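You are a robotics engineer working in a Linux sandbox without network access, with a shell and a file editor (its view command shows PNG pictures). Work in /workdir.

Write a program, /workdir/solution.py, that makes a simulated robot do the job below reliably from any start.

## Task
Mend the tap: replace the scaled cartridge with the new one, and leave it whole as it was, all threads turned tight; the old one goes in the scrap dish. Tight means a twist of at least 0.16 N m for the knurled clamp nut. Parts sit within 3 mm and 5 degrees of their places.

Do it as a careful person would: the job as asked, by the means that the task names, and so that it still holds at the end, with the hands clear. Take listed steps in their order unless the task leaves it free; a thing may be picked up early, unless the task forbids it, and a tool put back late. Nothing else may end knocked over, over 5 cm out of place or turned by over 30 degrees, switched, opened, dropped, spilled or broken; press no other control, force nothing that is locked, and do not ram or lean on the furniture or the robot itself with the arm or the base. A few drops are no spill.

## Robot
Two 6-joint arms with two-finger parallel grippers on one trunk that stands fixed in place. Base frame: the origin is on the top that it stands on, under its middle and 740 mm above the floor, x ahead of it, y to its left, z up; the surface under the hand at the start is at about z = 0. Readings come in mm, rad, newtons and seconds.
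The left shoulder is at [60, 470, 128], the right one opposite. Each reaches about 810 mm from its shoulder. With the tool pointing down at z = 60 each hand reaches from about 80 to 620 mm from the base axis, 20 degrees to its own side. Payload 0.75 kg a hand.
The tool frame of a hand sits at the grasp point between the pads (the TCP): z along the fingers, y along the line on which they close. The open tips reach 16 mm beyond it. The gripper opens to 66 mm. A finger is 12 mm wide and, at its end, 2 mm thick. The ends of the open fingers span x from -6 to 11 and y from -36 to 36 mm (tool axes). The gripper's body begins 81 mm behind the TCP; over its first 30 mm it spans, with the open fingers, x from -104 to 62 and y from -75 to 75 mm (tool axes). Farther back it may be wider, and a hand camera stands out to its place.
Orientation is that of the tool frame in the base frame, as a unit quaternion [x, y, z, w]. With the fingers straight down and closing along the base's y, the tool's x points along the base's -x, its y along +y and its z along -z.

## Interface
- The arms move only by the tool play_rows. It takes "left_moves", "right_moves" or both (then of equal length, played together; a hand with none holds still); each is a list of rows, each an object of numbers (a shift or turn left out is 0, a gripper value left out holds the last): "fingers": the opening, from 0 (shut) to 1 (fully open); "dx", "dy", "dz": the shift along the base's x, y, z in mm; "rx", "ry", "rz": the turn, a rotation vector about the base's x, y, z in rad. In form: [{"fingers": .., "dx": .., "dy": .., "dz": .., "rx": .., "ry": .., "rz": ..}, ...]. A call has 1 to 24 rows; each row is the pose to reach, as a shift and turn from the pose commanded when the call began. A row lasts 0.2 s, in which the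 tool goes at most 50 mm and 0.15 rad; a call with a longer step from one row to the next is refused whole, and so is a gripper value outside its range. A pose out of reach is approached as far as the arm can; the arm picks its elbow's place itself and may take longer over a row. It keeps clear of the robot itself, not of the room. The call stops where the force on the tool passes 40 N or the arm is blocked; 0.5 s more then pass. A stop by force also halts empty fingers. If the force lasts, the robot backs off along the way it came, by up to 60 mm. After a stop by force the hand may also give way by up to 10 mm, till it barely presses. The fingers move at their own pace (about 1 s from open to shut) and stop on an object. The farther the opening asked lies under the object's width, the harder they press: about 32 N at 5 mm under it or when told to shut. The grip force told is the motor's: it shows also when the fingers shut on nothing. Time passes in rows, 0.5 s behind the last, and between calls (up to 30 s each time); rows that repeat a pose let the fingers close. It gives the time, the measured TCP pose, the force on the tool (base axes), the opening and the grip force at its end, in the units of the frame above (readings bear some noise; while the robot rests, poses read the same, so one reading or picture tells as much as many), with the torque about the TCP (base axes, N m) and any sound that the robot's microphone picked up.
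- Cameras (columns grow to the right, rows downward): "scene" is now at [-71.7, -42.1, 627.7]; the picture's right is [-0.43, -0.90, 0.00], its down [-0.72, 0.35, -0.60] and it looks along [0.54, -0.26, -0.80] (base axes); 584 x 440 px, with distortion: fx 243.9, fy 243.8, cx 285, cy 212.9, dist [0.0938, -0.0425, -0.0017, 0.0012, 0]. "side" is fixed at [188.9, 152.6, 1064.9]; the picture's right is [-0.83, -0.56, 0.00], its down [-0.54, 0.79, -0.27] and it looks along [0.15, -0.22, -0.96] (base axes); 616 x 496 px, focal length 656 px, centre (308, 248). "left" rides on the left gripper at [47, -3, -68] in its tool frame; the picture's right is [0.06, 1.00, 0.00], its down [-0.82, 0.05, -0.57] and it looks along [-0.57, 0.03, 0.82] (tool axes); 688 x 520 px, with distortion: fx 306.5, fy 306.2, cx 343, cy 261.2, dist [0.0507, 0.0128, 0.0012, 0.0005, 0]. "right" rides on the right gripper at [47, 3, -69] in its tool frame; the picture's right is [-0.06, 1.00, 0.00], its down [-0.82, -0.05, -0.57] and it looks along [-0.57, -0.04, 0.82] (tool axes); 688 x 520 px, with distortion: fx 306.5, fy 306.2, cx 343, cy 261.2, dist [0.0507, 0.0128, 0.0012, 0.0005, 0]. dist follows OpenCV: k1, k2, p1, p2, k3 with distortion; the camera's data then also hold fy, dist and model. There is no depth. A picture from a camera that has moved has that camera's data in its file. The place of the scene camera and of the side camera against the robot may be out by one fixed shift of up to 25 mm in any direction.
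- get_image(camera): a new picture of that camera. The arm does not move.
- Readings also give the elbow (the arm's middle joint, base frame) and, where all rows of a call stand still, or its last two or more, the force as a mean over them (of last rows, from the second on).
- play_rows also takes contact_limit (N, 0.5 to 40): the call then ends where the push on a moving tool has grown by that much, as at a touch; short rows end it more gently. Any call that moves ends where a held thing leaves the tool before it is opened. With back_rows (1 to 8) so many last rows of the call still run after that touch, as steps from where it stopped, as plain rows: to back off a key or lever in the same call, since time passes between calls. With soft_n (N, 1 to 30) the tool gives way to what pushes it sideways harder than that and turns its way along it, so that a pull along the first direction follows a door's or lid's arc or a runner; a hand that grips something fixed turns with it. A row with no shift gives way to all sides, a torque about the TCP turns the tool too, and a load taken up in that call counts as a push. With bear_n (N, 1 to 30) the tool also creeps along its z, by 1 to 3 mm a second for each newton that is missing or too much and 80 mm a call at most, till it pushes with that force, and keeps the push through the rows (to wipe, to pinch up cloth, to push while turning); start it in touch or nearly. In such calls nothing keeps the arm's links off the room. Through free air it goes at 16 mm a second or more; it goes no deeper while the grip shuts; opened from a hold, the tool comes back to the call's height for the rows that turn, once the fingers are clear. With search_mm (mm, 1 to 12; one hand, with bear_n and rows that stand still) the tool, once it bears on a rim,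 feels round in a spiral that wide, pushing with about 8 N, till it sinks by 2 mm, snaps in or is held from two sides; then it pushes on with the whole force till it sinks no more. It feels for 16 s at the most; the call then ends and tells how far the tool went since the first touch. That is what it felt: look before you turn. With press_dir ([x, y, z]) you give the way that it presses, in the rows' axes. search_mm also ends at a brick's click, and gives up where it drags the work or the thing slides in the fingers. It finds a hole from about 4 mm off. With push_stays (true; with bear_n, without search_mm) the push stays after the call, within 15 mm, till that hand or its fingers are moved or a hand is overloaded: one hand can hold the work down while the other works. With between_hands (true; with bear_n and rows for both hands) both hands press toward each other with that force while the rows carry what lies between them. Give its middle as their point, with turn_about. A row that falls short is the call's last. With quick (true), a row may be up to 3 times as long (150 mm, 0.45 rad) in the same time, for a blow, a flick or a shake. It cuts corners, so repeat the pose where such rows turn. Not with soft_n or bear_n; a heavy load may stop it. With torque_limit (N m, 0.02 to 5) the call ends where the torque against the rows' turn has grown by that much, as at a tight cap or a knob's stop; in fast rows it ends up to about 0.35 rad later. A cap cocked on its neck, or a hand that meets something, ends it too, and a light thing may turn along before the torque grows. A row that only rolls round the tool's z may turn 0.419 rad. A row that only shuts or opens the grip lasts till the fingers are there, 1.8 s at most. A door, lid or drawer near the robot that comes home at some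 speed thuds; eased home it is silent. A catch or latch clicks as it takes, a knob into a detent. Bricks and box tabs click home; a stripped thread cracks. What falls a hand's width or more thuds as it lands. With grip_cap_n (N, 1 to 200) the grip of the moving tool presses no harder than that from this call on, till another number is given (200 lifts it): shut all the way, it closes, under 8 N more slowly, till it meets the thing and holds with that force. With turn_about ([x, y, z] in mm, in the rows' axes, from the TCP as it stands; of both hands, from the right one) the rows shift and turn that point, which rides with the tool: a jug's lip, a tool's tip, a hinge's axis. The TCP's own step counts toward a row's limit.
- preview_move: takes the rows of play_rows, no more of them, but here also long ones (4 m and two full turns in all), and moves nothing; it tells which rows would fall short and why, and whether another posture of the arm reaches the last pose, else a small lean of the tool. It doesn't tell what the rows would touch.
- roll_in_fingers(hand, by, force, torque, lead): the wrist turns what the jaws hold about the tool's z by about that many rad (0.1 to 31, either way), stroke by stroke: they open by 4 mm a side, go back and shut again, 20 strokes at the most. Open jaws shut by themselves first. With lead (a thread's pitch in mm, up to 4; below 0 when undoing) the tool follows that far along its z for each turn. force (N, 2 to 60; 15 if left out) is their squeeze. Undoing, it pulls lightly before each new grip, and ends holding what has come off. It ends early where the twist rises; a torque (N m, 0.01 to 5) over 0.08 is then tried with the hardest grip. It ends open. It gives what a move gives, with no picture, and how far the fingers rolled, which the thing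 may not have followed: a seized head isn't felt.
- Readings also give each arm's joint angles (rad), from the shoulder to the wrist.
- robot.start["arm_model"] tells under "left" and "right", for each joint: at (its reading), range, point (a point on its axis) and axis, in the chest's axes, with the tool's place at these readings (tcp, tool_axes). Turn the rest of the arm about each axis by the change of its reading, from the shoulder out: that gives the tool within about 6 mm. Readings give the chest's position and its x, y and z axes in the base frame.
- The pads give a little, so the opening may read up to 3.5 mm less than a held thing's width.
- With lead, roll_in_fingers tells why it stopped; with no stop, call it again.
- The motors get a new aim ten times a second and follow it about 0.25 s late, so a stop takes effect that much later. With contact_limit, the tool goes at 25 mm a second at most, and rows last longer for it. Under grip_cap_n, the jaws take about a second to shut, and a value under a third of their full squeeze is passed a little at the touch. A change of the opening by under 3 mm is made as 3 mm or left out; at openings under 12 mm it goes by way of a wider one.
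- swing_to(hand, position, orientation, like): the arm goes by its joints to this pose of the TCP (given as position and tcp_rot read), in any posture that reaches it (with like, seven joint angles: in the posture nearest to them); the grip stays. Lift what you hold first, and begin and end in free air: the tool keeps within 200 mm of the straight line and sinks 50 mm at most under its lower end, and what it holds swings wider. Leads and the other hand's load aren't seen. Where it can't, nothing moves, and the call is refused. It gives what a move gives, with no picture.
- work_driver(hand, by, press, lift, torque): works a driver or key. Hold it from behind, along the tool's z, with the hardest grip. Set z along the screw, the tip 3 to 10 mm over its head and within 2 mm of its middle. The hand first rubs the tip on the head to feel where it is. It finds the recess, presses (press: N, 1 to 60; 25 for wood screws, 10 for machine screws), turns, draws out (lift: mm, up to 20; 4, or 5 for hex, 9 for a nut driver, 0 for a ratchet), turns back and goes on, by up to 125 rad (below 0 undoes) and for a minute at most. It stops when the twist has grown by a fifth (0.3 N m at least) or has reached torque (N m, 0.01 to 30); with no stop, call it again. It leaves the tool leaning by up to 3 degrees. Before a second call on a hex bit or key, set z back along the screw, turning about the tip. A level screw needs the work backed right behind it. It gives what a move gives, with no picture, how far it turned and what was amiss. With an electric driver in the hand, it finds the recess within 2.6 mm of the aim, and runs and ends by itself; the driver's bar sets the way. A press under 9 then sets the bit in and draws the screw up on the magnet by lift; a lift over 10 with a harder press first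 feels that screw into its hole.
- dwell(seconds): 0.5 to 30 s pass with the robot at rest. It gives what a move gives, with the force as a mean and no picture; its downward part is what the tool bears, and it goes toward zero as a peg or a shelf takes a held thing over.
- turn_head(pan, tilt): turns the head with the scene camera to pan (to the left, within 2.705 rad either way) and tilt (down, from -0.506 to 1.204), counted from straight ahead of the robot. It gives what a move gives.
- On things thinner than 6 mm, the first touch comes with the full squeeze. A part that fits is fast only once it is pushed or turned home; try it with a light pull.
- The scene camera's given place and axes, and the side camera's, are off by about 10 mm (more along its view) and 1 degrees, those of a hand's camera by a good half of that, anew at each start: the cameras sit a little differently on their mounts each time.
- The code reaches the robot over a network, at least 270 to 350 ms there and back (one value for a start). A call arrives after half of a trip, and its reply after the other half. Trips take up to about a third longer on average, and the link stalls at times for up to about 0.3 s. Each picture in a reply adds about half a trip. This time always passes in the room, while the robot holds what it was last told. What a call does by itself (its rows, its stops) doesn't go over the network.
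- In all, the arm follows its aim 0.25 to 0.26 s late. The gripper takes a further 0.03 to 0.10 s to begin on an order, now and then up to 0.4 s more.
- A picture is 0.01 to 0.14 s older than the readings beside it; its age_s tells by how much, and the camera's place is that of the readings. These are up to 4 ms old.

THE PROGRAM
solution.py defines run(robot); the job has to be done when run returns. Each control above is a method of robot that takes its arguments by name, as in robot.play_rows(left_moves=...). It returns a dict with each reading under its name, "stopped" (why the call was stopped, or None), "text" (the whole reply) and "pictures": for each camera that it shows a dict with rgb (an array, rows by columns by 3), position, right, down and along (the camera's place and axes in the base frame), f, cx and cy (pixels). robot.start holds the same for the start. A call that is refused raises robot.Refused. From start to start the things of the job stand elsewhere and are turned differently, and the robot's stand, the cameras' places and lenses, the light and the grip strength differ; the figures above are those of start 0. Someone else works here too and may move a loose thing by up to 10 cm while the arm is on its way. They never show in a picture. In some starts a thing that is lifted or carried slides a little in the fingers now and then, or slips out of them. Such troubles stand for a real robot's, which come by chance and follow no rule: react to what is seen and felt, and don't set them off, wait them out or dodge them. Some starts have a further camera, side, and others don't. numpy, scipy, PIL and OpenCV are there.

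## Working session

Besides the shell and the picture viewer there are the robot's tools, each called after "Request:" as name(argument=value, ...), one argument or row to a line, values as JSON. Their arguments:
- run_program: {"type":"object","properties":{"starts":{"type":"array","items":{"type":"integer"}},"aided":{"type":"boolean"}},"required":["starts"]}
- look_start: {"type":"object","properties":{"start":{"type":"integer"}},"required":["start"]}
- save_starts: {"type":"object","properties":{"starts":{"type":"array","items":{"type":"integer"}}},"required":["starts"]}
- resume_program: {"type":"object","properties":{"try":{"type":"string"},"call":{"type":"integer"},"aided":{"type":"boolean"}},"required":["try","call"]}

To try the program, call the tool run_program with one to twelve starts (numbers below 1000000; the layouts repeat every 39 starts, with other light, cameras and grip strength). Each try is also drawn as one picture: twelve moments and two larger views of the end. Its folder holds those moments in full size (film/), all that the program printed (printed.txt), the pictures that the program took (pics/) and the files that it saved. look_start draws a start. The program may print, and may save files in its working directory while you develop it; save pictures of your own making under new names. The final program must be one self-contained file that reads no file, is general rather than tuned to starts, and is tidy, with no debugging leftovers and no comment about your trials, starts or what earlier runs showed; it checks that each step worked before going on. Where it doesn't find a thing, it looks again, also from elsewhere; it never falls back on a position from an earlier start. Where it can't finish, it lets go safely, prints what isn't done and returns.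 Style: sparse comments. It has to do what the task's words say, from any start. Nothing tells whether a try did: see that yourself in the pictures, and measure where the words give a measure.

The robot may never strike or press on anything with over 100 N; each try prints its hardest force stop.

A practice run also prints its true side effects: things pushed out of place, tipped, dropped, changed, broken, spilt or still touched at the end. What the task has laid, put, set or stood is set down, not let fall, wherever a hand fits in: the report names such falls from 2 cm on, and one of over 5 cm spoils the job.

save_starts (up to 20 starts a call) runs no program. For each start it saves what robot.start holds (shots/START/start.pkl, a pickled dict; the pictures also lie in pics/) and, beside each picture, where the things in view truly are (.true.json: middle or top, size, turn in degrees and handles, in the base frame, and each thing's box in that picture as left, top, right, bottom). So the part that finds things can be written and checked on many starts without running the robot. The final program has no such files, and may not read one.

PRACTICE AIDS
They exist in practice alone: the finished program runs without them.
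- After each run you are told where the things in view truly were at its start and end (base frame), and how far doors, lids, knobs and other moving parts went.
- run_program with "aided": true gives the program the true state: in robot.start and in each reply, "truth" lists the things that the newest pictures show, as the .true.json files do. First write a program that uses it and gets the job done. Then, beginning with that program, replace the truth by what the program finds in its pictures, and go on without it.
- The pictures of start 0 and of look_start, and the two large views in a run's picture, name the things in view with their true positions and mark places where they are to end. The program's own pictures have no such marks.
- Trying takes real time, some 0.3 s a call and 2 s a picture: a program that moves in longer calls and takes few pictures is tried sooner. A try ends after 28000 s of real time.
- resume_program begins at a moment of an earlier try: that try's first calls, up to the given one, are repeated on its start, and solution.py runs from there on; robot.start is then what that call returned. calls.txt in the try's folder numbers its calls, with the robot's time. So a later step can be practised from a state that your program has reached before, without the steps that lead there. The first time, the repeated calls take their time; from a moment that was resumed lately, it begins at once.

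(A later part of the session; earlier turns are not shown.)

```bash
cd /workdir && ls && wc -l src/*.py && cat src/a_base.py
```

```text
__pycache__
dev
pics
runs
shots
solution.py
src
src_bak27
start0
  325 src/a_base.py
  290 src/b_see.py
  164 src/c_parts.py
   82 src/d_plan.py
  330 src/e_job.py
  538 src/f_job.py
 1729 total
from contextlib import contextmanager, suppress
from copy import copy
from functools import partial

import cv2
import numpy as np
from scipy.spatial.transform import Rotation

UP = np.array([0.0, 0.0, 1.0])
FULL_OPEN = 66.0
TIP = 16.0
PAD = np.array([3.5, 0.0, TIP])


class Trouble(Exception):
    """The job can't go on."""


class Mishap(Trouble):
    """A step went wrong and may be tried again."""


def turn(axis, angle):
    """Rotation matrices about a base axis (0, 1, 2) for any array of angles."""
    angle = np.asarray(angle, float)
    i, j = (axis + 1) % 3, (axis + 2) % 3
    m = np.zeros(angle.shape + (3, 3))
    m[..., axis, axis] = 1
    m[..., i, i] = m[..., j, j] = np.cos(angle)
    m[..., j, i] = np.sin(angle)
    m[..., i, j] = -m[..., j, i]
    return m


def from_rotvec(v):
    return cv2.Rodrigues(np.asarray(v, float))[0]


def to_rotvec(m):
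    return Rotation.from_matrix(m).as_rotvec()


def norm(v):
    return np.linalg.norm(v, axis=-1)


def unit(v):
    return v / (norm(v)[..., None] + 1e-12)


def wrap(angle):
    return (angle + np.pi) % (2 * np.pi) - np.pi


def frame(position=(0, 0, 0), rotation=np.eye(3)):
    position, rotation = np.asarray(position, float), np.asarray(rotation, float)
    m = np.zeros(np.broadcast_shapes(position.shape[:-1], rotation.shape[:-2]) + (4, 4))
    m[..., :3, :3], m[..., :3, 3], m[..., 3, 3] = rotation, position, 1
    return m


def flat(x, y, yaw, z=0.0):
    return frame((x, y, z), turn(2, yaw))


def shifted(pose, by):
    return frame(pose[..., :3, 3] + by, pose[..., :3, :3])


def nudged(pose, six):
    return pose @ frame(six[:3], from_rotvec(six[3:]))


def apply(pose, points):
    return np.asarray(points, float) @ np.swapaxes(pose[..., :3, :3], -1, -2) + pose[..., None, :3, 3]


def heading(v):
    return np.arctan2(v[..., 1], v[..., 0])


def upright(pose):
    return pose[..., 2, 2] > 0.7


def lying(pose):
    return np.abs(pose[..., 2, 2]) <= 0.7


def downward(yaw, tilt=0.0):
    """Tool axes: camera looking towards yaw, fingers leaning that way by tilt."""
    return turn(2, yaw) @ turn(1, np.pi - np.asarray(tilt))


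def camera_pose(shot):
    u, _, v = np.linalg.svd(np.array([shot["right"], shot["down"], shot["along"]], float).T)
    return frame(shot["position"], u @ v)


class Arm:
    """Kinematics and motion of one arm. Joint vectors are true angles: reading + offset."""

    JOINTS = [0, 1, 3, 4, 5, 6]
    STIFFNESS = 1e3 * np.array([43, 200, 190, 10, 37, 10])

    def __init__(self, robot, side):
        self.robot, self.side = robot, side
        model = robot.start["arm_model"][side]
        point = np.array(model["point"]) + robot.start["chest position"]
        at = np.array(model["at"])[self.JOINTS]
        self.limits = np.array(model["range"])[self.JOINTS]
        self.sense = np.sign(model["axis"][0][2])
        self.shoulder = point[1]
        upper = point[3] - point[1]
        self.upper = norm(upper)
        self.crook = np.arcsin(upper @ turn(2, self.sense * at[0])[:, 0] / self.upper) - at[1]
        self.fore = norm(point[5] - point[3])
        self.hand = norm(np.array(model["tcp"]) - model["point"][5])
        self.given_mount = np.linalg.inv(self.tool(at)) @ camera_pose(robot.start["pictures"][side])
        self.offset, self.sag, self.heard = np.zeros(6), np.zeros(6), ""
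        self.take(robot.start)
        self.command, self.in_step = self.tool(self.reading), False

    def links(self, q):
        """Elbow, wrist and tool frame."""
        q = np.moveaxis(np.asarray(q, float), -1, 0)
        base = turn(2, self.sense * q[0])
        elbow = self.shoulder + self.upper * (base @ turn(1, q[1] + self.crook))[..., 2]
        fore = base @ turn(1, q[1] + q[2] - np.pi / 2)
        wrist = elbow + self.fore * fore[..., 0]
        axes = fore @ turn(0, self.sense * q[3]) @ turn(1, q[4]) @ turn(0, self.sense * q[5]) @ turn(1, np.pi / 2)
        return elbow, wrist, frame(wrist + self.hand * axes[..., 2], axes)

    def tool(self, q):
        return self.links(q)[2]

    def joints(self, pose, roll=0.0):
        """Inverse kinematics; a pose out of reach gives a straight elbow."""
        w = pose[..., :3, 3] - self.hand * pose[..., :3, 2] - self.shoulder
        yaw, d = heading(w), norm(w)
        bend = np.arccos(np.clip((d * d - self.upper**2 - self.fore**2) / (2 * self.upper * self.fore), -1, 1))
        lean = np.arccos(w[..., 2] / d) - np.arctan2(self.fore * np.sin(bend), self.upper + self.fore * np.cos(bend))
        fore = turn(2, yaw) @ turn(1, lean + bend - np.pi / 2)
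        m = np.swapaxes(fore, -1, -2) @ pose[..., :3, :3] @ turn(1, -np.pi / 2)
        last = self.sense * np.arctan2(m[..., 0, 1], m[..., 0, 2])
        return np.stack([self.sense * yaw, lean - self.crook, bend + self.crook,
                         self.sense * np.arctan2(m[..., 1, 0], -m[..., 2, 0]),
                         np.arccos(np.clip(m[..., 0, 0], -1, 1)), roll + wrap(last - roll)], -1)

    def spare(self, q):
        """Distance from the joint limits, the straight elbow and the straight wrist."""
        low, high = self.limits.T.copy()
        low[2], low[3], high[3], low[4] = self.crook + 0.15, -1.5, 1.5, 0.3
        return np.minimum(q - self.offset - low, high - q + self.offset).min(-1)

    @property
    def q(self):
        return self.reading + self.offset

    @property
    def pose(self):
        return self.tool(self.q)

    @property
    def tips(self):
        return apply(self.pose, [PAD])[0]

    def take(self, reply):
        q = np.array(reply[self.side + "_joint angles"])[self.JOINTS]
        # The position reading is finer than the joint readings.
        here = self.tool(q)[:3, 3]
        jac = (self.tool(q + 1e-4 * np.eye(6))[:, :3, 3] - here).T / 1e-4
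        miss = np.array(reply[self.side + "_position"]) - here
        self.reading = q + jac.T @ np.linalg.solve(jac @ jac.T + 150**2 * np.eye(3), miss)
        self.width = reply[self.side + "_gripper_width"]
        self.squeeze = reply[self.side + "_finger_force"]
        self.force = np.array(reply[self.side + "_wrist_force"])
        self.moment = np.array(reply[self.side + "_moment"])
        self.heard += str(reply.get("heard", ""))

    def resistance(self, way):
        """The force against going up (1) or down (-1): the mean of what elbow and shoulder tell, less friction."""
        _, wrist, tool = self.links(self.reading)
        out = unit((wrist - self.shoulder) * (1, 1, 0))
        by_shoulder = np.cross(wrist - self.shoulder, self.force) @ np.cross(out, UP) / ((tool[:3, 3] - self.shoulder) @ out)
        return -way * (self.force[2] + by_shoulder) / 2 - 2

    def band(self, q):
        """How far a command has to lead each joint before friction lets it move."""
        reach = norm((self.tool(q)[:3, 3] - self.shoulder)[:2])
        return np.array([1.6, 0.023 * reach, 5.2, 2.0, 2.0, 2.0]) * 1e-3

    def sides(self):
        """Where the command lies within each joint's band, from -1 to 1."""
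        return np.clip((self.joints(self.command, self.reading[5]) - self.reading - self.sag) / self.band(self.q), -1, 1)

    def swing(self, pose):
        """Goes to a pose as it is read; from then on the command is known."""
        like = np.insert(self.joints(pose), 2, 0.0)
        reply = self.robot.swing_to(hand=self.side, position=pose[:3, 3].tolist(), like=like.tolist(),
                                    orientation=Rotation.from_matrix(pose[:3, :3]).as_quat().tolist())
        self.take(reply)
        self.command = self.tool(self.reading) if reply["stopped"] else pose
        self.sag = np.clip(self.joints(self.command, self.reading[5]) - self.reading, -0.03, 0.03)
        self.in_step = not reply["stopped"]

    def play(self, commands, fingers=None, **options):
        """Sends commanded tool poses as rows; returns why the call stopped, or None."""
        rows, spin = [], np.zeros(3)
        for pose in commands:
            v = to_rotvec(pose[:3, :3] @ self.command[:3, :3].T)
            spin = min(v, v - 2 * np.pi * unit(v), key=lambda w: norm(w - spin))
            values = np.r_[pose[:3, 3] - self.command[:3, 3], spin]
            rows.append(dict(zip(("dx", "dy", "dz", "rx", "ry", "rz"), map(float, values))))
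            if fingers is not None:
                rows[-1]["fingers"] = float(np.clip(fingers / FULL_OPEN, 0, 1))
        reply = self.robot.play_rows(**{self.side + "_moves": rows}, **options)
        self.take(reply)
        stopped = reply["stopped"] or ("out of reach" if "out of reach" in reply["text"] else None)
        self.command = self.tool(self.reading) if stopped else commands[-1]
        self.in_step &= not stopped and np.abs(self.sag).max() < 0.04
        if stopped:
            dbg("   STOP", stopped, self.width, self.pose[:3, 3])
        return stopped

    def obey(self, commands, fingers=None):
        """Sends commanded joint vectors, one a row; a long first step is split up."""
        first = np.linalg.inv(self.command) @ self.tool(commands[0])
        rows = int(max(norm(first[:3, 3]) / 40, norm(to_rotvec(first[:3, :3])) / 0.125))
        commands = list(np.linspace(self.joints(self.command, commands[0][5]), commands[0], rows + 2)[1:-1]) + list(commands)
        for i in range(0, len(commands), 24):
            stopped = self.play(list(self.tool(commands[i:i + 24])), fingers)
            if stopped:
                raise Mishap("the " + self.side + " arm stopped: " + stopped)

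    def follow(self, path, fingers=None):
        """Runs along joint vectors, one a row, leading each joint by its friction band."""
        side, mark, commands = self.sides(), self.q, []
        for q in path:
            moves = np.abs(q - mark) > 8e-4
            side, mark = np.where(moves, np.sign(q - mark), side), np.where(moves, q, mark)
            commands.append(mark - self.offset + self.sag + self.band(q) * side)
        self.obey(commands + commands[-1:] * 2, fingers)
        if np.abs(mark - self.q).max() > 0.12:
            raise Mishap("the " + self.side + " arm was held back")
        self.sag = np.clip(self.sag + mark - self.q, -0.05, 0.05)

    def sweep(self, *stops):
        """Rows through joint vectors, straight in joint space, eased at both ends."""
        path = np.concatenate([stops[:1]] + [np.linspace(a, b, 13)[1:] for a, b in zip(stops, stops[1:])])
        poses = self.tool(path)
        shift = norm(np.diff(poses[:, :3, 3], axis=0))
        angle = norm(to_rotvec(poses[1:, :3, :3] @ np.swapaxes(poses[:-1, :3, :3], 1, 2)))
        rows = np.r_[0, np.cumsum(np.maximum(shift / 30, angle / 0.11) + 1e-6)]
        n = int(np.ceil(rows[-1]))
        pace = np.r_[0.5, np.ones(n - 1), 0.35, 0.15] if n > 1 else np.ones(1)
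        return list(np.array([np.interp(np.cumsum(pace) / pace.sum() * rows[-1], rows, q) for q in path.T]).T)

    def slide(self, pose, step=10.0):
        """Moves the tool in a straight line."""
        if self.spare(self.joints(pose, self.q[5])) < -0.1:
            raise Mishap("the " + self.side + " hand can't reach there")
        here = self.pose
        way, spin = pose[:3, 3] - here[:3, 3], to_rotvec(pose[:3, :3] @ here[:3, :3].T)
        n = max(1, int(np.ceil(max(norm(way) / step, norm(spin) / 0.08))))
        self.follow([self.joints(frame(here[:3, 3] + way * t, from_rotvec(spin * t) @ here[:3, :3]), self.q[5])
                     for t in np.arange(1, n + 1) / n])

    def settle(self, pose, point, across=0.5, height=1.0):
        """Comes down in free air till a point of the tool is where the pose has it."""
        point = np.r_[point, 1]
        for n in range(9):
            miss = (pose @ point - self.pose @ point)[:3]
            spin = to_rotvec(pose[:3, :3] @ self.pose[:3, :3].T)
            dbg("      settle", n, miss, np.degrees(spin))
            if norm(miss[:2]) < across + 0.08 * n and abs(miss[2]) < height and norm(spin) < 0.03:
                return
            if norm(miss[:2]) > 5 or norm(spin) > 0.03 or not -9 < miss[2] < height:
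                self.slide(shifted(pose, 4 * UP))
                continue
            near = self.tool(self.q + 1e-4 * np.eye(6))
            jac = np.c_[(near @ point - self.pose @ point)[:, :3],
                        40 * to_rotvec(near[:, :3, :3] @ self.pose[:3, :3].T)].T / 1e-4
            dq = np.linalg.solve(jac, np.eye(6)[2] * miss[2] * 0.85 * (miss[2] < -height))
            # Sideways corrections are left to the joints with the least friction.
            light = [0, 3, 4, 5]
            if norm(miss[:2]) > 0.7 * across:
                dq[light] += 0.8 * np.linalg.lstsq(jac[:, light], np.r_[miss[:2], 0, 40 * spin], rcond=None)[0]
            self.follow([self.q + dq])

    def drive(self, way, longest=4.0, aim=None):
        """Goes straight up (1) or down (-1) step by step. Yields how far it is held back, and by what force."""
        line, side = shifted(self.pose, -self.pose[2, 3] * UP), self.sides()
        aim = self.tips if aim is None else aim
        lag, step, trim = 0.0, min(4.0, longest), np.zeros(6)
        while lag < 100:
            height = self.pose[2, 3]
            path = self.joints(shifted(line, np.outer(height + way * step * np.array([0, 0.5, 1, 1]), UP)), self.q[5])
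            side = np.where(np.abs(path[2] - path[0]) > 1e-4 * step, np.sign(path[2] - path[0]), side)
            # The lag is taken up by bending each joint as an upright force does, so nothing pushes sideways.
            jac = (apply(self.tool(self.q + 1e-4 * np.eye(6)), [PAD])[:, 0] - self.tips).T / 1e-4
            bend = jac[2] / self.STIFFNESS
            lead = self.band(self.q) * side + way * lag * bend / (jac[2] @ bend) + trim
            stopped = self.play(list(self.tool(path[1:] - self.offset + self.sag + lead)))
            if stopped and "force" not in stopped:
                raise Mishap("the " + self.side + " arm stopped: " + stopped)
            went, miss = way * (self.pose[2, 3] - height), (aim - self.tips)[:2]
            lag, force = (np.inf, np.inf) if stopped else (max(0.0, lag + step - went), self.resistance(way))
            step = min(2 * step, longest) if lag < 3 else min(7.0, 2 * longest) if went < 1.5 and force < 14 else 3.5
            trim[[0, 4]] += np.linalg.lstsq(jac[:2, [0, 4]], 0.7 * unit(miss) * max(norm(miss) - 0.4, 0), rcond=None)[0]
            trim = np.clip(trim, -0.025, 0.025) * (0.9, 0, 0, 0, 1, 0)
            dbg("      drive lag", lag, "res", self.resistance(way), "went", went, "miss", miss, "z", self.pose[2, 3], "F", self.force, self.width, self.heard)
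            yield lag, force

    def relax(self):
        """Takes the push off."""
        self.obey([self.reading + self.sag] * 2)

    def roll(self, angle, step=0.4, **options):
        """Turns the last joint alone, clockwise as seen from behind the tool."""
        angles = np.linspace(0, angle, int(np.ceil(abs(angle) / step)) + 1)[1:]
        return self.play(list(self.command @ frame(rotation=turn(2, np.r_[angles, angle]))), **options)

    def grip(self, opening, force=200):
        self.play([self.command] * 3, fingers=opening, grip_cap_n=force)
```

```bash
cd /workdir && cat src/e_job.py
```

```text
TILTS = np.radians([0, 4, 8, 12, 16, 21, 27])
ALL_ROUND = np.radians(np.arange(0, 360, 30))
RIGHTING_TILT = np.radians(-40)
ALONG_X, ALONG_Y, ALONG_Z, ABOUT_X, ABOUT_Y, ABOUT_Z = np.eye(6)
ROCKING = [0.18 * ABOUT_X, 0.18 * ABOUT_Y]
CLEAR_HEIGHT = 80.0
NEAR, FAR = 8.0, 60.0
LEAST_COLOUR = 0.45


class Bench:
    """Knows where things stand, looks at them, and moves the hands between them."""

    def __init__(self, robot):
        self.robot = robot
        self.arms = [Arm(robot, side) for side in ("left", "right")]
        self.survey = Survey()
        self.parts = make_parts()
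        self.body, self.lever, self.shroud, self.ring, self.nut, self.collar, self.old, self.new, self.dish = self.parts
        for part in self.parts[:7]:
            part.put_on_tap()
        self.facing_known = False
        self.arm = self.held = self.in_hand = self.around = None

    def where(self, part):
        if part is self.held:
            return self.arm.pose @ self.in_hand
        return self.survey.tap @ part.pose if part.on_tap else part.pose

    def standing(self, without=None):
        return [(part, self.where(part)) for part in self.parts if part is not without and part.pose is not None]

    def stack_top(self, without=None):
        return max(p.pose[2, 3] + p.height for p in self.parts if p.on_tap and p not in (without, self.held))

    def on_axis(self, part, height):
        """The part's pose at a height over the tap, in line with what it has to pass."""
        guide = (self.new if self.new.on_tap and part in (self.collar, self.ring, self.lever) else self.body).pose
        return self.survey.tap @ flat(*(guide[:2, 3] + guide[:2, 2] * (min(height, part.entry) - guide[2, 3])), 0, height)

    def posts(self, without=None, column=True):
        posts = [POLE, placed(self.survey.tap, PLATE_POSTS)]
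        if not self.facing_known:
            posts.append(placed(self.survey.plate, [(0, 0, 125, 200)]))
        for part, pose in self.standing(without):
            if part is not self.held and (column or not part.on_tap or part is self.body):
                posts.append(placed(pose, part.posts if column or not part.on_tap else part.posts[2:]))
        return np.vstack(posts)

    def home(self, arm):
        return frame(arm.shoulder + (240, 0, 200), downward(0.0))

    def nearest_arm(self, place):
        return min(self.arms, key=lambda arm: norm(arm.shoulder - place))

    def use(self, arm):
        if self.arm not in (arm, None):
            self.travel(self.home(self.arm))
        self.arm = arm

    def travel(self, pose, opening=None):
        arm = self.arm
        if not arm.in_step:
            dbg("   resync", arm.sag * 1e3)
            arm.swing(shifted(arm.tool(arm.reading), 5 * UP))
        points = hand_points(max(arm.width, opening or 0))
        if self.held:
            points = np.vstack([points, load_points(self.held, self.in_hand)])
        higher = shifted(arm.pose, np.outer(np.arange(0, 100, 4), UP))
        room = clearance(arm, arm.joints(higher), points, self.posts(), self.survey.board)
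        if room[0] < 2 and room.max() > 8:
            arm.slide(within_reach(arm, higher[(room > 8).argmax()]))
        arm.follow(route(arm, pose, points, self.posts(), self.survey.board), opening)

    def picture(self, arm=None):
        camera = arm.side if arm else "scene"
        return Picture(self.robot.get_image(camera=camera)["pictures"][camera], arm)

    def take_in(self, picture, things=("board", "plate"), search=False):
        """Updates the survey; if the tap is in view but not where it was, it is sought. True if it is seen."""
        survey, first = self.survey, 0
        x, cov = survey.x, survey.cov
        blockers = self.standing if self.facing_known else list
        for doubt in [FAR] if search else [0, NEAR, FAR]:
            survey.x, survey.cov = x.copy(), cov.copy()
            survey.doubt_tap(0 if search else doubt)
            guess = {"plate": survey.search_plate(picture)[1]} if doubt == FAR else None
            agree, shown = survey.update(picture, things, guess, blockers)["plate"]
            dbg("   look" if doubt == 0 else "   search", agree, shown, survey.tap[:2, 3], np.degrees(heading(survey.tap[:3, 0])), survey.x[survey.SWAY] * 1e3)
            if not doubt:
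                if shown < 24 or agree > 0.45 * shown:
                    return shown >= 15 and agree > 0.45 * shown
                first = agree
            elif agree > max(20 + doubt / 6, first + 12, 0.55 * shown):
                return True
        survey.x, survey.cov = x, cov
        survey.doubt_tap(2.0)
        survey.place(picture)
        return False

    def look(self):
        """Takes a picture with the hand at work, and keeps track of the things in it."""
        self.survey.doubt_tap(1.0)
        picture = self.picture(self.arm)
        self.take_in(picture)
        for part, pose in self.standing(self.held):
            if not part.on_tap and (part.lost or self.is_gone(part, picture)):
                part.lost = True
                self.find(part, [picture], pose[:3, 3])
        return picture

    def is_gone(self, part, picture):
        """Whether the picture shows bare board where the part should be."""
        bare, shown = part.colour_match(picture, part.pose, [(radius, z, "green") for radius, z, _ in part.faces])
        return bare > 0.8 and shown > 0.8

    def viewpoints(self, arm, centre, count):
        """Poses that show a place in postures as different as can be."""
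        rng, n = np.random.default_rng(1), 1500
        outward = heading(centre - arm.shoulder)
        lean = outward + rng.normal(0, 0.7, n)
        axes = turn(2, lean) @ turn(1, -rng.uniform(0, 0.6, n)) @ downward(outward - lean + rng.uniform(-1.9, 1.9, n))
        sight = unit(np.c_[rng.uniform(-0.4, -0.22, n), rng.uniform(-0.2, 0.2, n), np.ones(n)])
        sight = sight * rng.uniform(240, 370, (n, 1)) + arm.given_mount[:3, 3]
        poses = frame(centre - (axes @ sight[..., None])[..., 0], axes)
        q = arm.joints(poses)
        room = clearance(arm, q, hand_points(FULL_OPEN), self.posts(), self.survey.board)
        good = np.flatnonzero((arm.spare(q) > 0.2) & (room > 35) & (poses[:, 2, 3] > 130))
        if len(good) < count:
            return []
        chosen = [good[np.argmax(np.minimum(room[good], 75) - 30 * np.abs(q[good, 5]))]]
        while len(chosen) < count:
            apart = norm((q[good, None] - q[chosen]) * (2, 1.5, 1, 1.5, 1.5, 0.6)).min(1)
            chosen.append(good[apart.argmax()])
        return poses[chosen[:1] + sorted(chosen[1:], key=lambda i: q[i, 5])]

    def overview(self):
        """Finds board and tap with the head camera."""
        survey = self.survey
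        for pan, tilt in ((0.0, 0.95), (0.3, 1.05), (-0.3, 0.85)):
            self.robot.turn_head(pan=pan, tilt=tilt)
            picture = self.picture()
            survey.place(picture)
            board = picture.find_rectangle(BOARD_HALF, BOARD_TOP, "green", np.radians(np.arange(-30, 31, 2)))[1]
            plate = survey.search_plate(picture)[1]
            survey.x[Survey.BOARD], survey.x[Survey.PLATE] = board, plate
            if survey.update(picture, guess={"board": board, "plate": plate})["plate"][0] >= 35:
                return picture
            survey.__init__()
        raise Trouble("the tap was not found")

    def calibrate(self):
        """Looks at tap and board from many sides, to learn where the hands and the things truly are."""
        for arm in self.arms:
            arm.swing(self.home(arm))
        pictures, everything = [self.overview()], ("board", "plate", "fingers")
        for arm in sorted(self.arms, key=lambda a: -norm(a.shoulder - self.survey.tap[:3, 3])):
            self.use(arm)
            seen = 0
            for pose in self.viewpoints(arm, self.survey.plate[:3, 3] + PLATE_TOP * UP, 8):
                self.travel(pose)
                picture = self.picture(arm)
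                if self.take_in(picture, everything, search=seen < 2):
                    pictures.append(picture)
                    seen += 1
                if seen == 3 and not self.facing_known:
                    self.find_facing(pictures[-3:])
            if seen < 4:
                raise Trouble("the " + arm.side + " hand's camera did not find the tap")
        self.survey.cov = np.diag(Survey.DOUBT**2)
        for picture in pictures:
            self.take_in(picture, everything if picture.arm else everything[:2])
        dbg("calib", np.degrees(self.survey.x[:6]), self.survey.x[6:9], np.degrees(self.survey.x[12:18]), self.survey.x[18:21])
        for picture in pictures:
            self.survey.place(picture)
        for part in (self.dish, self.new):
            if not self.find(part, pictures):
                self.seek(part, self.survey.board[:3, 3])
        return True

    def find_facing(self, pictures):
        """The plate looks the same from both ends; the column stands nearer to one."""
        scores = []
        for _ in range(2):
            self.survey.x[Survey.PLATE][2] += np.pi
            for picture in pictures:
                self.survey.place(picture)
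            scores.append(sum(part.fit(picture, self.where(part), [3 * ALONG_X, 3 * ALONG_Y], first=5)[1]
                              for picture in pictures for part in (self.lever, self.shroud)))
        dbg("facing", np.array(scores))
        self.survey.x[Survey.PLATE][2] += np.pi * (scores[0] > scores[1])
        self.facing_known = True

    def measure(self, part, picture, pose, ways, pivot=None, first=9, leads=3):
        """The part's pose near the given one, and a score that is zero if it isn't there."""
        start = pose
        pose, outline = part.fit(picture, pose, ways, pivot, first, self.standing(part), leads)
        colour = part.colour_match(picture, pose)[0]
        spin = lever_turn(picture, pose) if part is self.lever else 0.0
        dbg("   measure", part.name, "outline", outline, "colour", colour, (pose - start)[:3, 3], "tilt", np.degrees(pose[:2, 2]), "spin", np.degrees(spin), "at", pose[:3, 3])
        if outline < part.least or colour < LEAST_COLOUR:
            return pose, 0.0
        return pose @ flat(0, 0, spin), outline

    def measure_anyhow(self, part, picture, pose):
        """The same for a part that may have fallen over."""
        ways = [8 * ALONG_X, 8 * ALONG_Y]
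        found = [self.measure(part, picture, pose, ways)]
        if part.height > 1.5 * part.radius:
            found.append(self.measure(part, picture, part.reversed(pose), ways))
            found += [self.measure(part, picture, laid, ways + [0.3 * ABOUT_Z], pose[:3, 3], 7, 1)
                      for laid in part.laid(pose[:3, 3], ALL_ROUND)]
        return max(found, key=lambda result: result[1] + 0.03 * upright(result[0]))

    def confirm(self, part, picture, across=7.0, height=0.0):
        """Whether a standing part is seen about where it should be; notes its place."""
        pose = self.where(part)
        ways = [across * ALONG_X, across * ALONG_Y] + [0.15 * ABOUT_Z] * int(lying(pose))
        if part.on_tap and part in (self.old, self.new):
            pose, ways = self.on_axis(part, pose[2, 3]), ROCKING
        pose, score = self.measure(part, picture, pose, ways + [height * ALONG_Z] * (height > 0))
        if score:
            part.pose = np.linalg.inv(self.survey.tap) @ pose if part.on_tap else pose
        return score > 0

    def expect(self, part, picture, across=7.0, height=0.0):
        part.lost = not self.confirm(part, picture, across, height)
        if part.lost:
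            raise Mishap("the " + part.name + " isn't where it should be")

    def unexplained(self, picture, *ignored):
        """The picture without the things whose places are known."""
        shapes = [apply(self.survey.plate, box(PLATE_HALF, BOARD_TOP, PLATE_TOP))]
        for part, pose in self.standing():
            if part not in ignored and not part.lost:
                shapes += [apply(pose, box(DISH_HALF, 0, 18))] if part is self.dish else part.shapes(pose, 2.0)
        return picture.without(shapes)

    def stands_free(self, part, picture, pose):
        """Whether most of the part is in view, and bare board shows round its outline."""
        uv, shapes = picture.project(self.board_points(2.0)), part.shapes(pose)
        near = picture.without(shapes).shows(uv) & ~picture.without(part.shapes(pose, 6.0)).shows(uv)
        shown = min(part.colour_match(picture, pose)[1], picture.shows(picture.project(shapes[0])).mean())
        dbg("   free", near.sum(), (sample(picture.likeness("green"), uv) * near).sum(), shown)
        return shown > 0.7 and (sample(picture.likeness("green"), uv) * near).sum() > 0.8 * max(near.sum(), 70)

    def board_points(self, step, border=0.0):
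        local = grid(*[np.arange(border - half, half - border + 1, step) for half in BOARD_HALF], [BOARD_TOP])
        return apply(self.survey.board, local.reshape(-1, 3))

    def find(self, part, pictures, near=None):
        """Searches pictures for a loose part standing on the board."""
        if part is self.dish:
            return self.find_dish(pictures)
        places, pictures = self.board_points(3.0, 5.0), [self.unexplained(picture, part) for picture in pictures]
        if near is not None:
            places = places[norm(places - near) < 150]
        if len(pictures) == 1:
            places = places[unit(pictures[0].camera[:3, 3] - places)[:, 2] > 0.68]
        scores = part.search(pictures, places)
        yaw = heading((self.survey.tap if part.pose is None else part.pose)[:3, 0])
        for _ in range(4):
            if scores.max(initial=0) < 0.3:
                break
            close = norm(places - places[scores.argmax()]) < part.radius
            pose = flat(*places[close & (scores > 0.93 * scores.max())].mean(0)[:2], yaw, BOARD_TOP)
            dbg("  find", part.name, scores.max(), pose[:2, 3])
            sure = len(pictures) > 1
            if not sure:
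                pose, score = self.measure_anyhow(part, pictures[0], pose)
                sure = score > part.least + 0.09 and self.stands_free(part, pictures[0], pose)
            if sure:
                part.on_tap, part.pose, part.lost = False, pose, False
                return True
            scores[close] = 0
        return False

    def find_dish(self, pictures):
        found = [picture.find_rectangle(DISH_HALF, 26, "red", np.radians(np.arange(0, 90, 6))) for picture in pictures]
        best = np.argmax([score for score, _ in found])
        pose = flat(*found[best][1], BOARD_TOP)
        seen = found[best][0] > 0.22 and self.dish.colour_match(pictures[best], pose)[0] > LEAST_COLOUR
        dbg("  find dish", found[best], self.dish.colour_match(pictures[best], pose))
        if seen:
            self.dish.pose, self.dish.lost = pose, False
        return seen

    def find_on_tap(self, part, picture):
        pose, score = self.measure(part, picture, self.on_axis(part, part.seat + 7), [5 * ALONG_X, 5 * ALONG_Y, 10 * ALONG_Z], first=11)
        if score:
            part.on_tap, part.pose, part.lost = True, np.linalg.inv(self.survey.tap) @ pose, False
        return score > 0

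    def locate(self, part):
        """Finds a part again, if it is lost."""
        if part.lost:
            near, picture = self.where(part)[:3, 3] * (1, 1, 0), self.look()
            at_tap = part.edges and norm(near - self.survey.tap[:3, 3]) < 60
            if part.lost and not (at_tap and self.find_on_tap(part, picture)):
                self.seek(part, near + BOARD_TOP * UP, at_tap)

    def seek(self, part, near, at_tap=False):
        """Looks for a part from several sides, first near a place, then all over the board."""
        centres = [near] + list(apply(self.survey.board, [(0, y, BOARD_TOP) for y in (-220, 0, 220)]))
        for centre in centres:
            self.use(self.nearest_arm(centre))
            for pose in self.viewpoints(self.arm, centre, 3):
                self.travel(pose, FULL_OPEN)
                picture = self.look()
                if at_tap and self.find_on_tap(part, picture) or self.find(part, [picture]):
                    return
        raise Trouble("the " + part.name + " was not found")

    def look_in_hand(self):
        """Measures how the held part sits between the fingers."""
        picture, part, tool = self.look(), self.held, self.arm.pose
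        x, y, z = np.c_[tool[:3, :3].T, np.zeros((3, 3))]
        pitch, best = np.roll(y, 3), 0.0
        # A turn in the fingers is believed only where it fits clearly better.
        for ways in ([4 * x, y, 4 * z], [4 * x, y, 4 * z, 0.1 * pitch], [10 * x, 10 * z, 0.3 * pitch]):
            pose, score = self.measure(part, picture, self.where(part), ways, self.arm.tips, 7)
            if score > best + 0.015 + 0.25 / part.height:
                best, self.in_hand = score, np.linalg.inv(tool) @ pose
        dbg("   in hand", self.in_hand[:3, 3], np.degrees(self.in_hand[:2, 2]), "width", self.arm.width)
        tru(part)
        if not best:
            raise Mishap("the " + part.name + " isn't seen between the fingers")
        return picture
```

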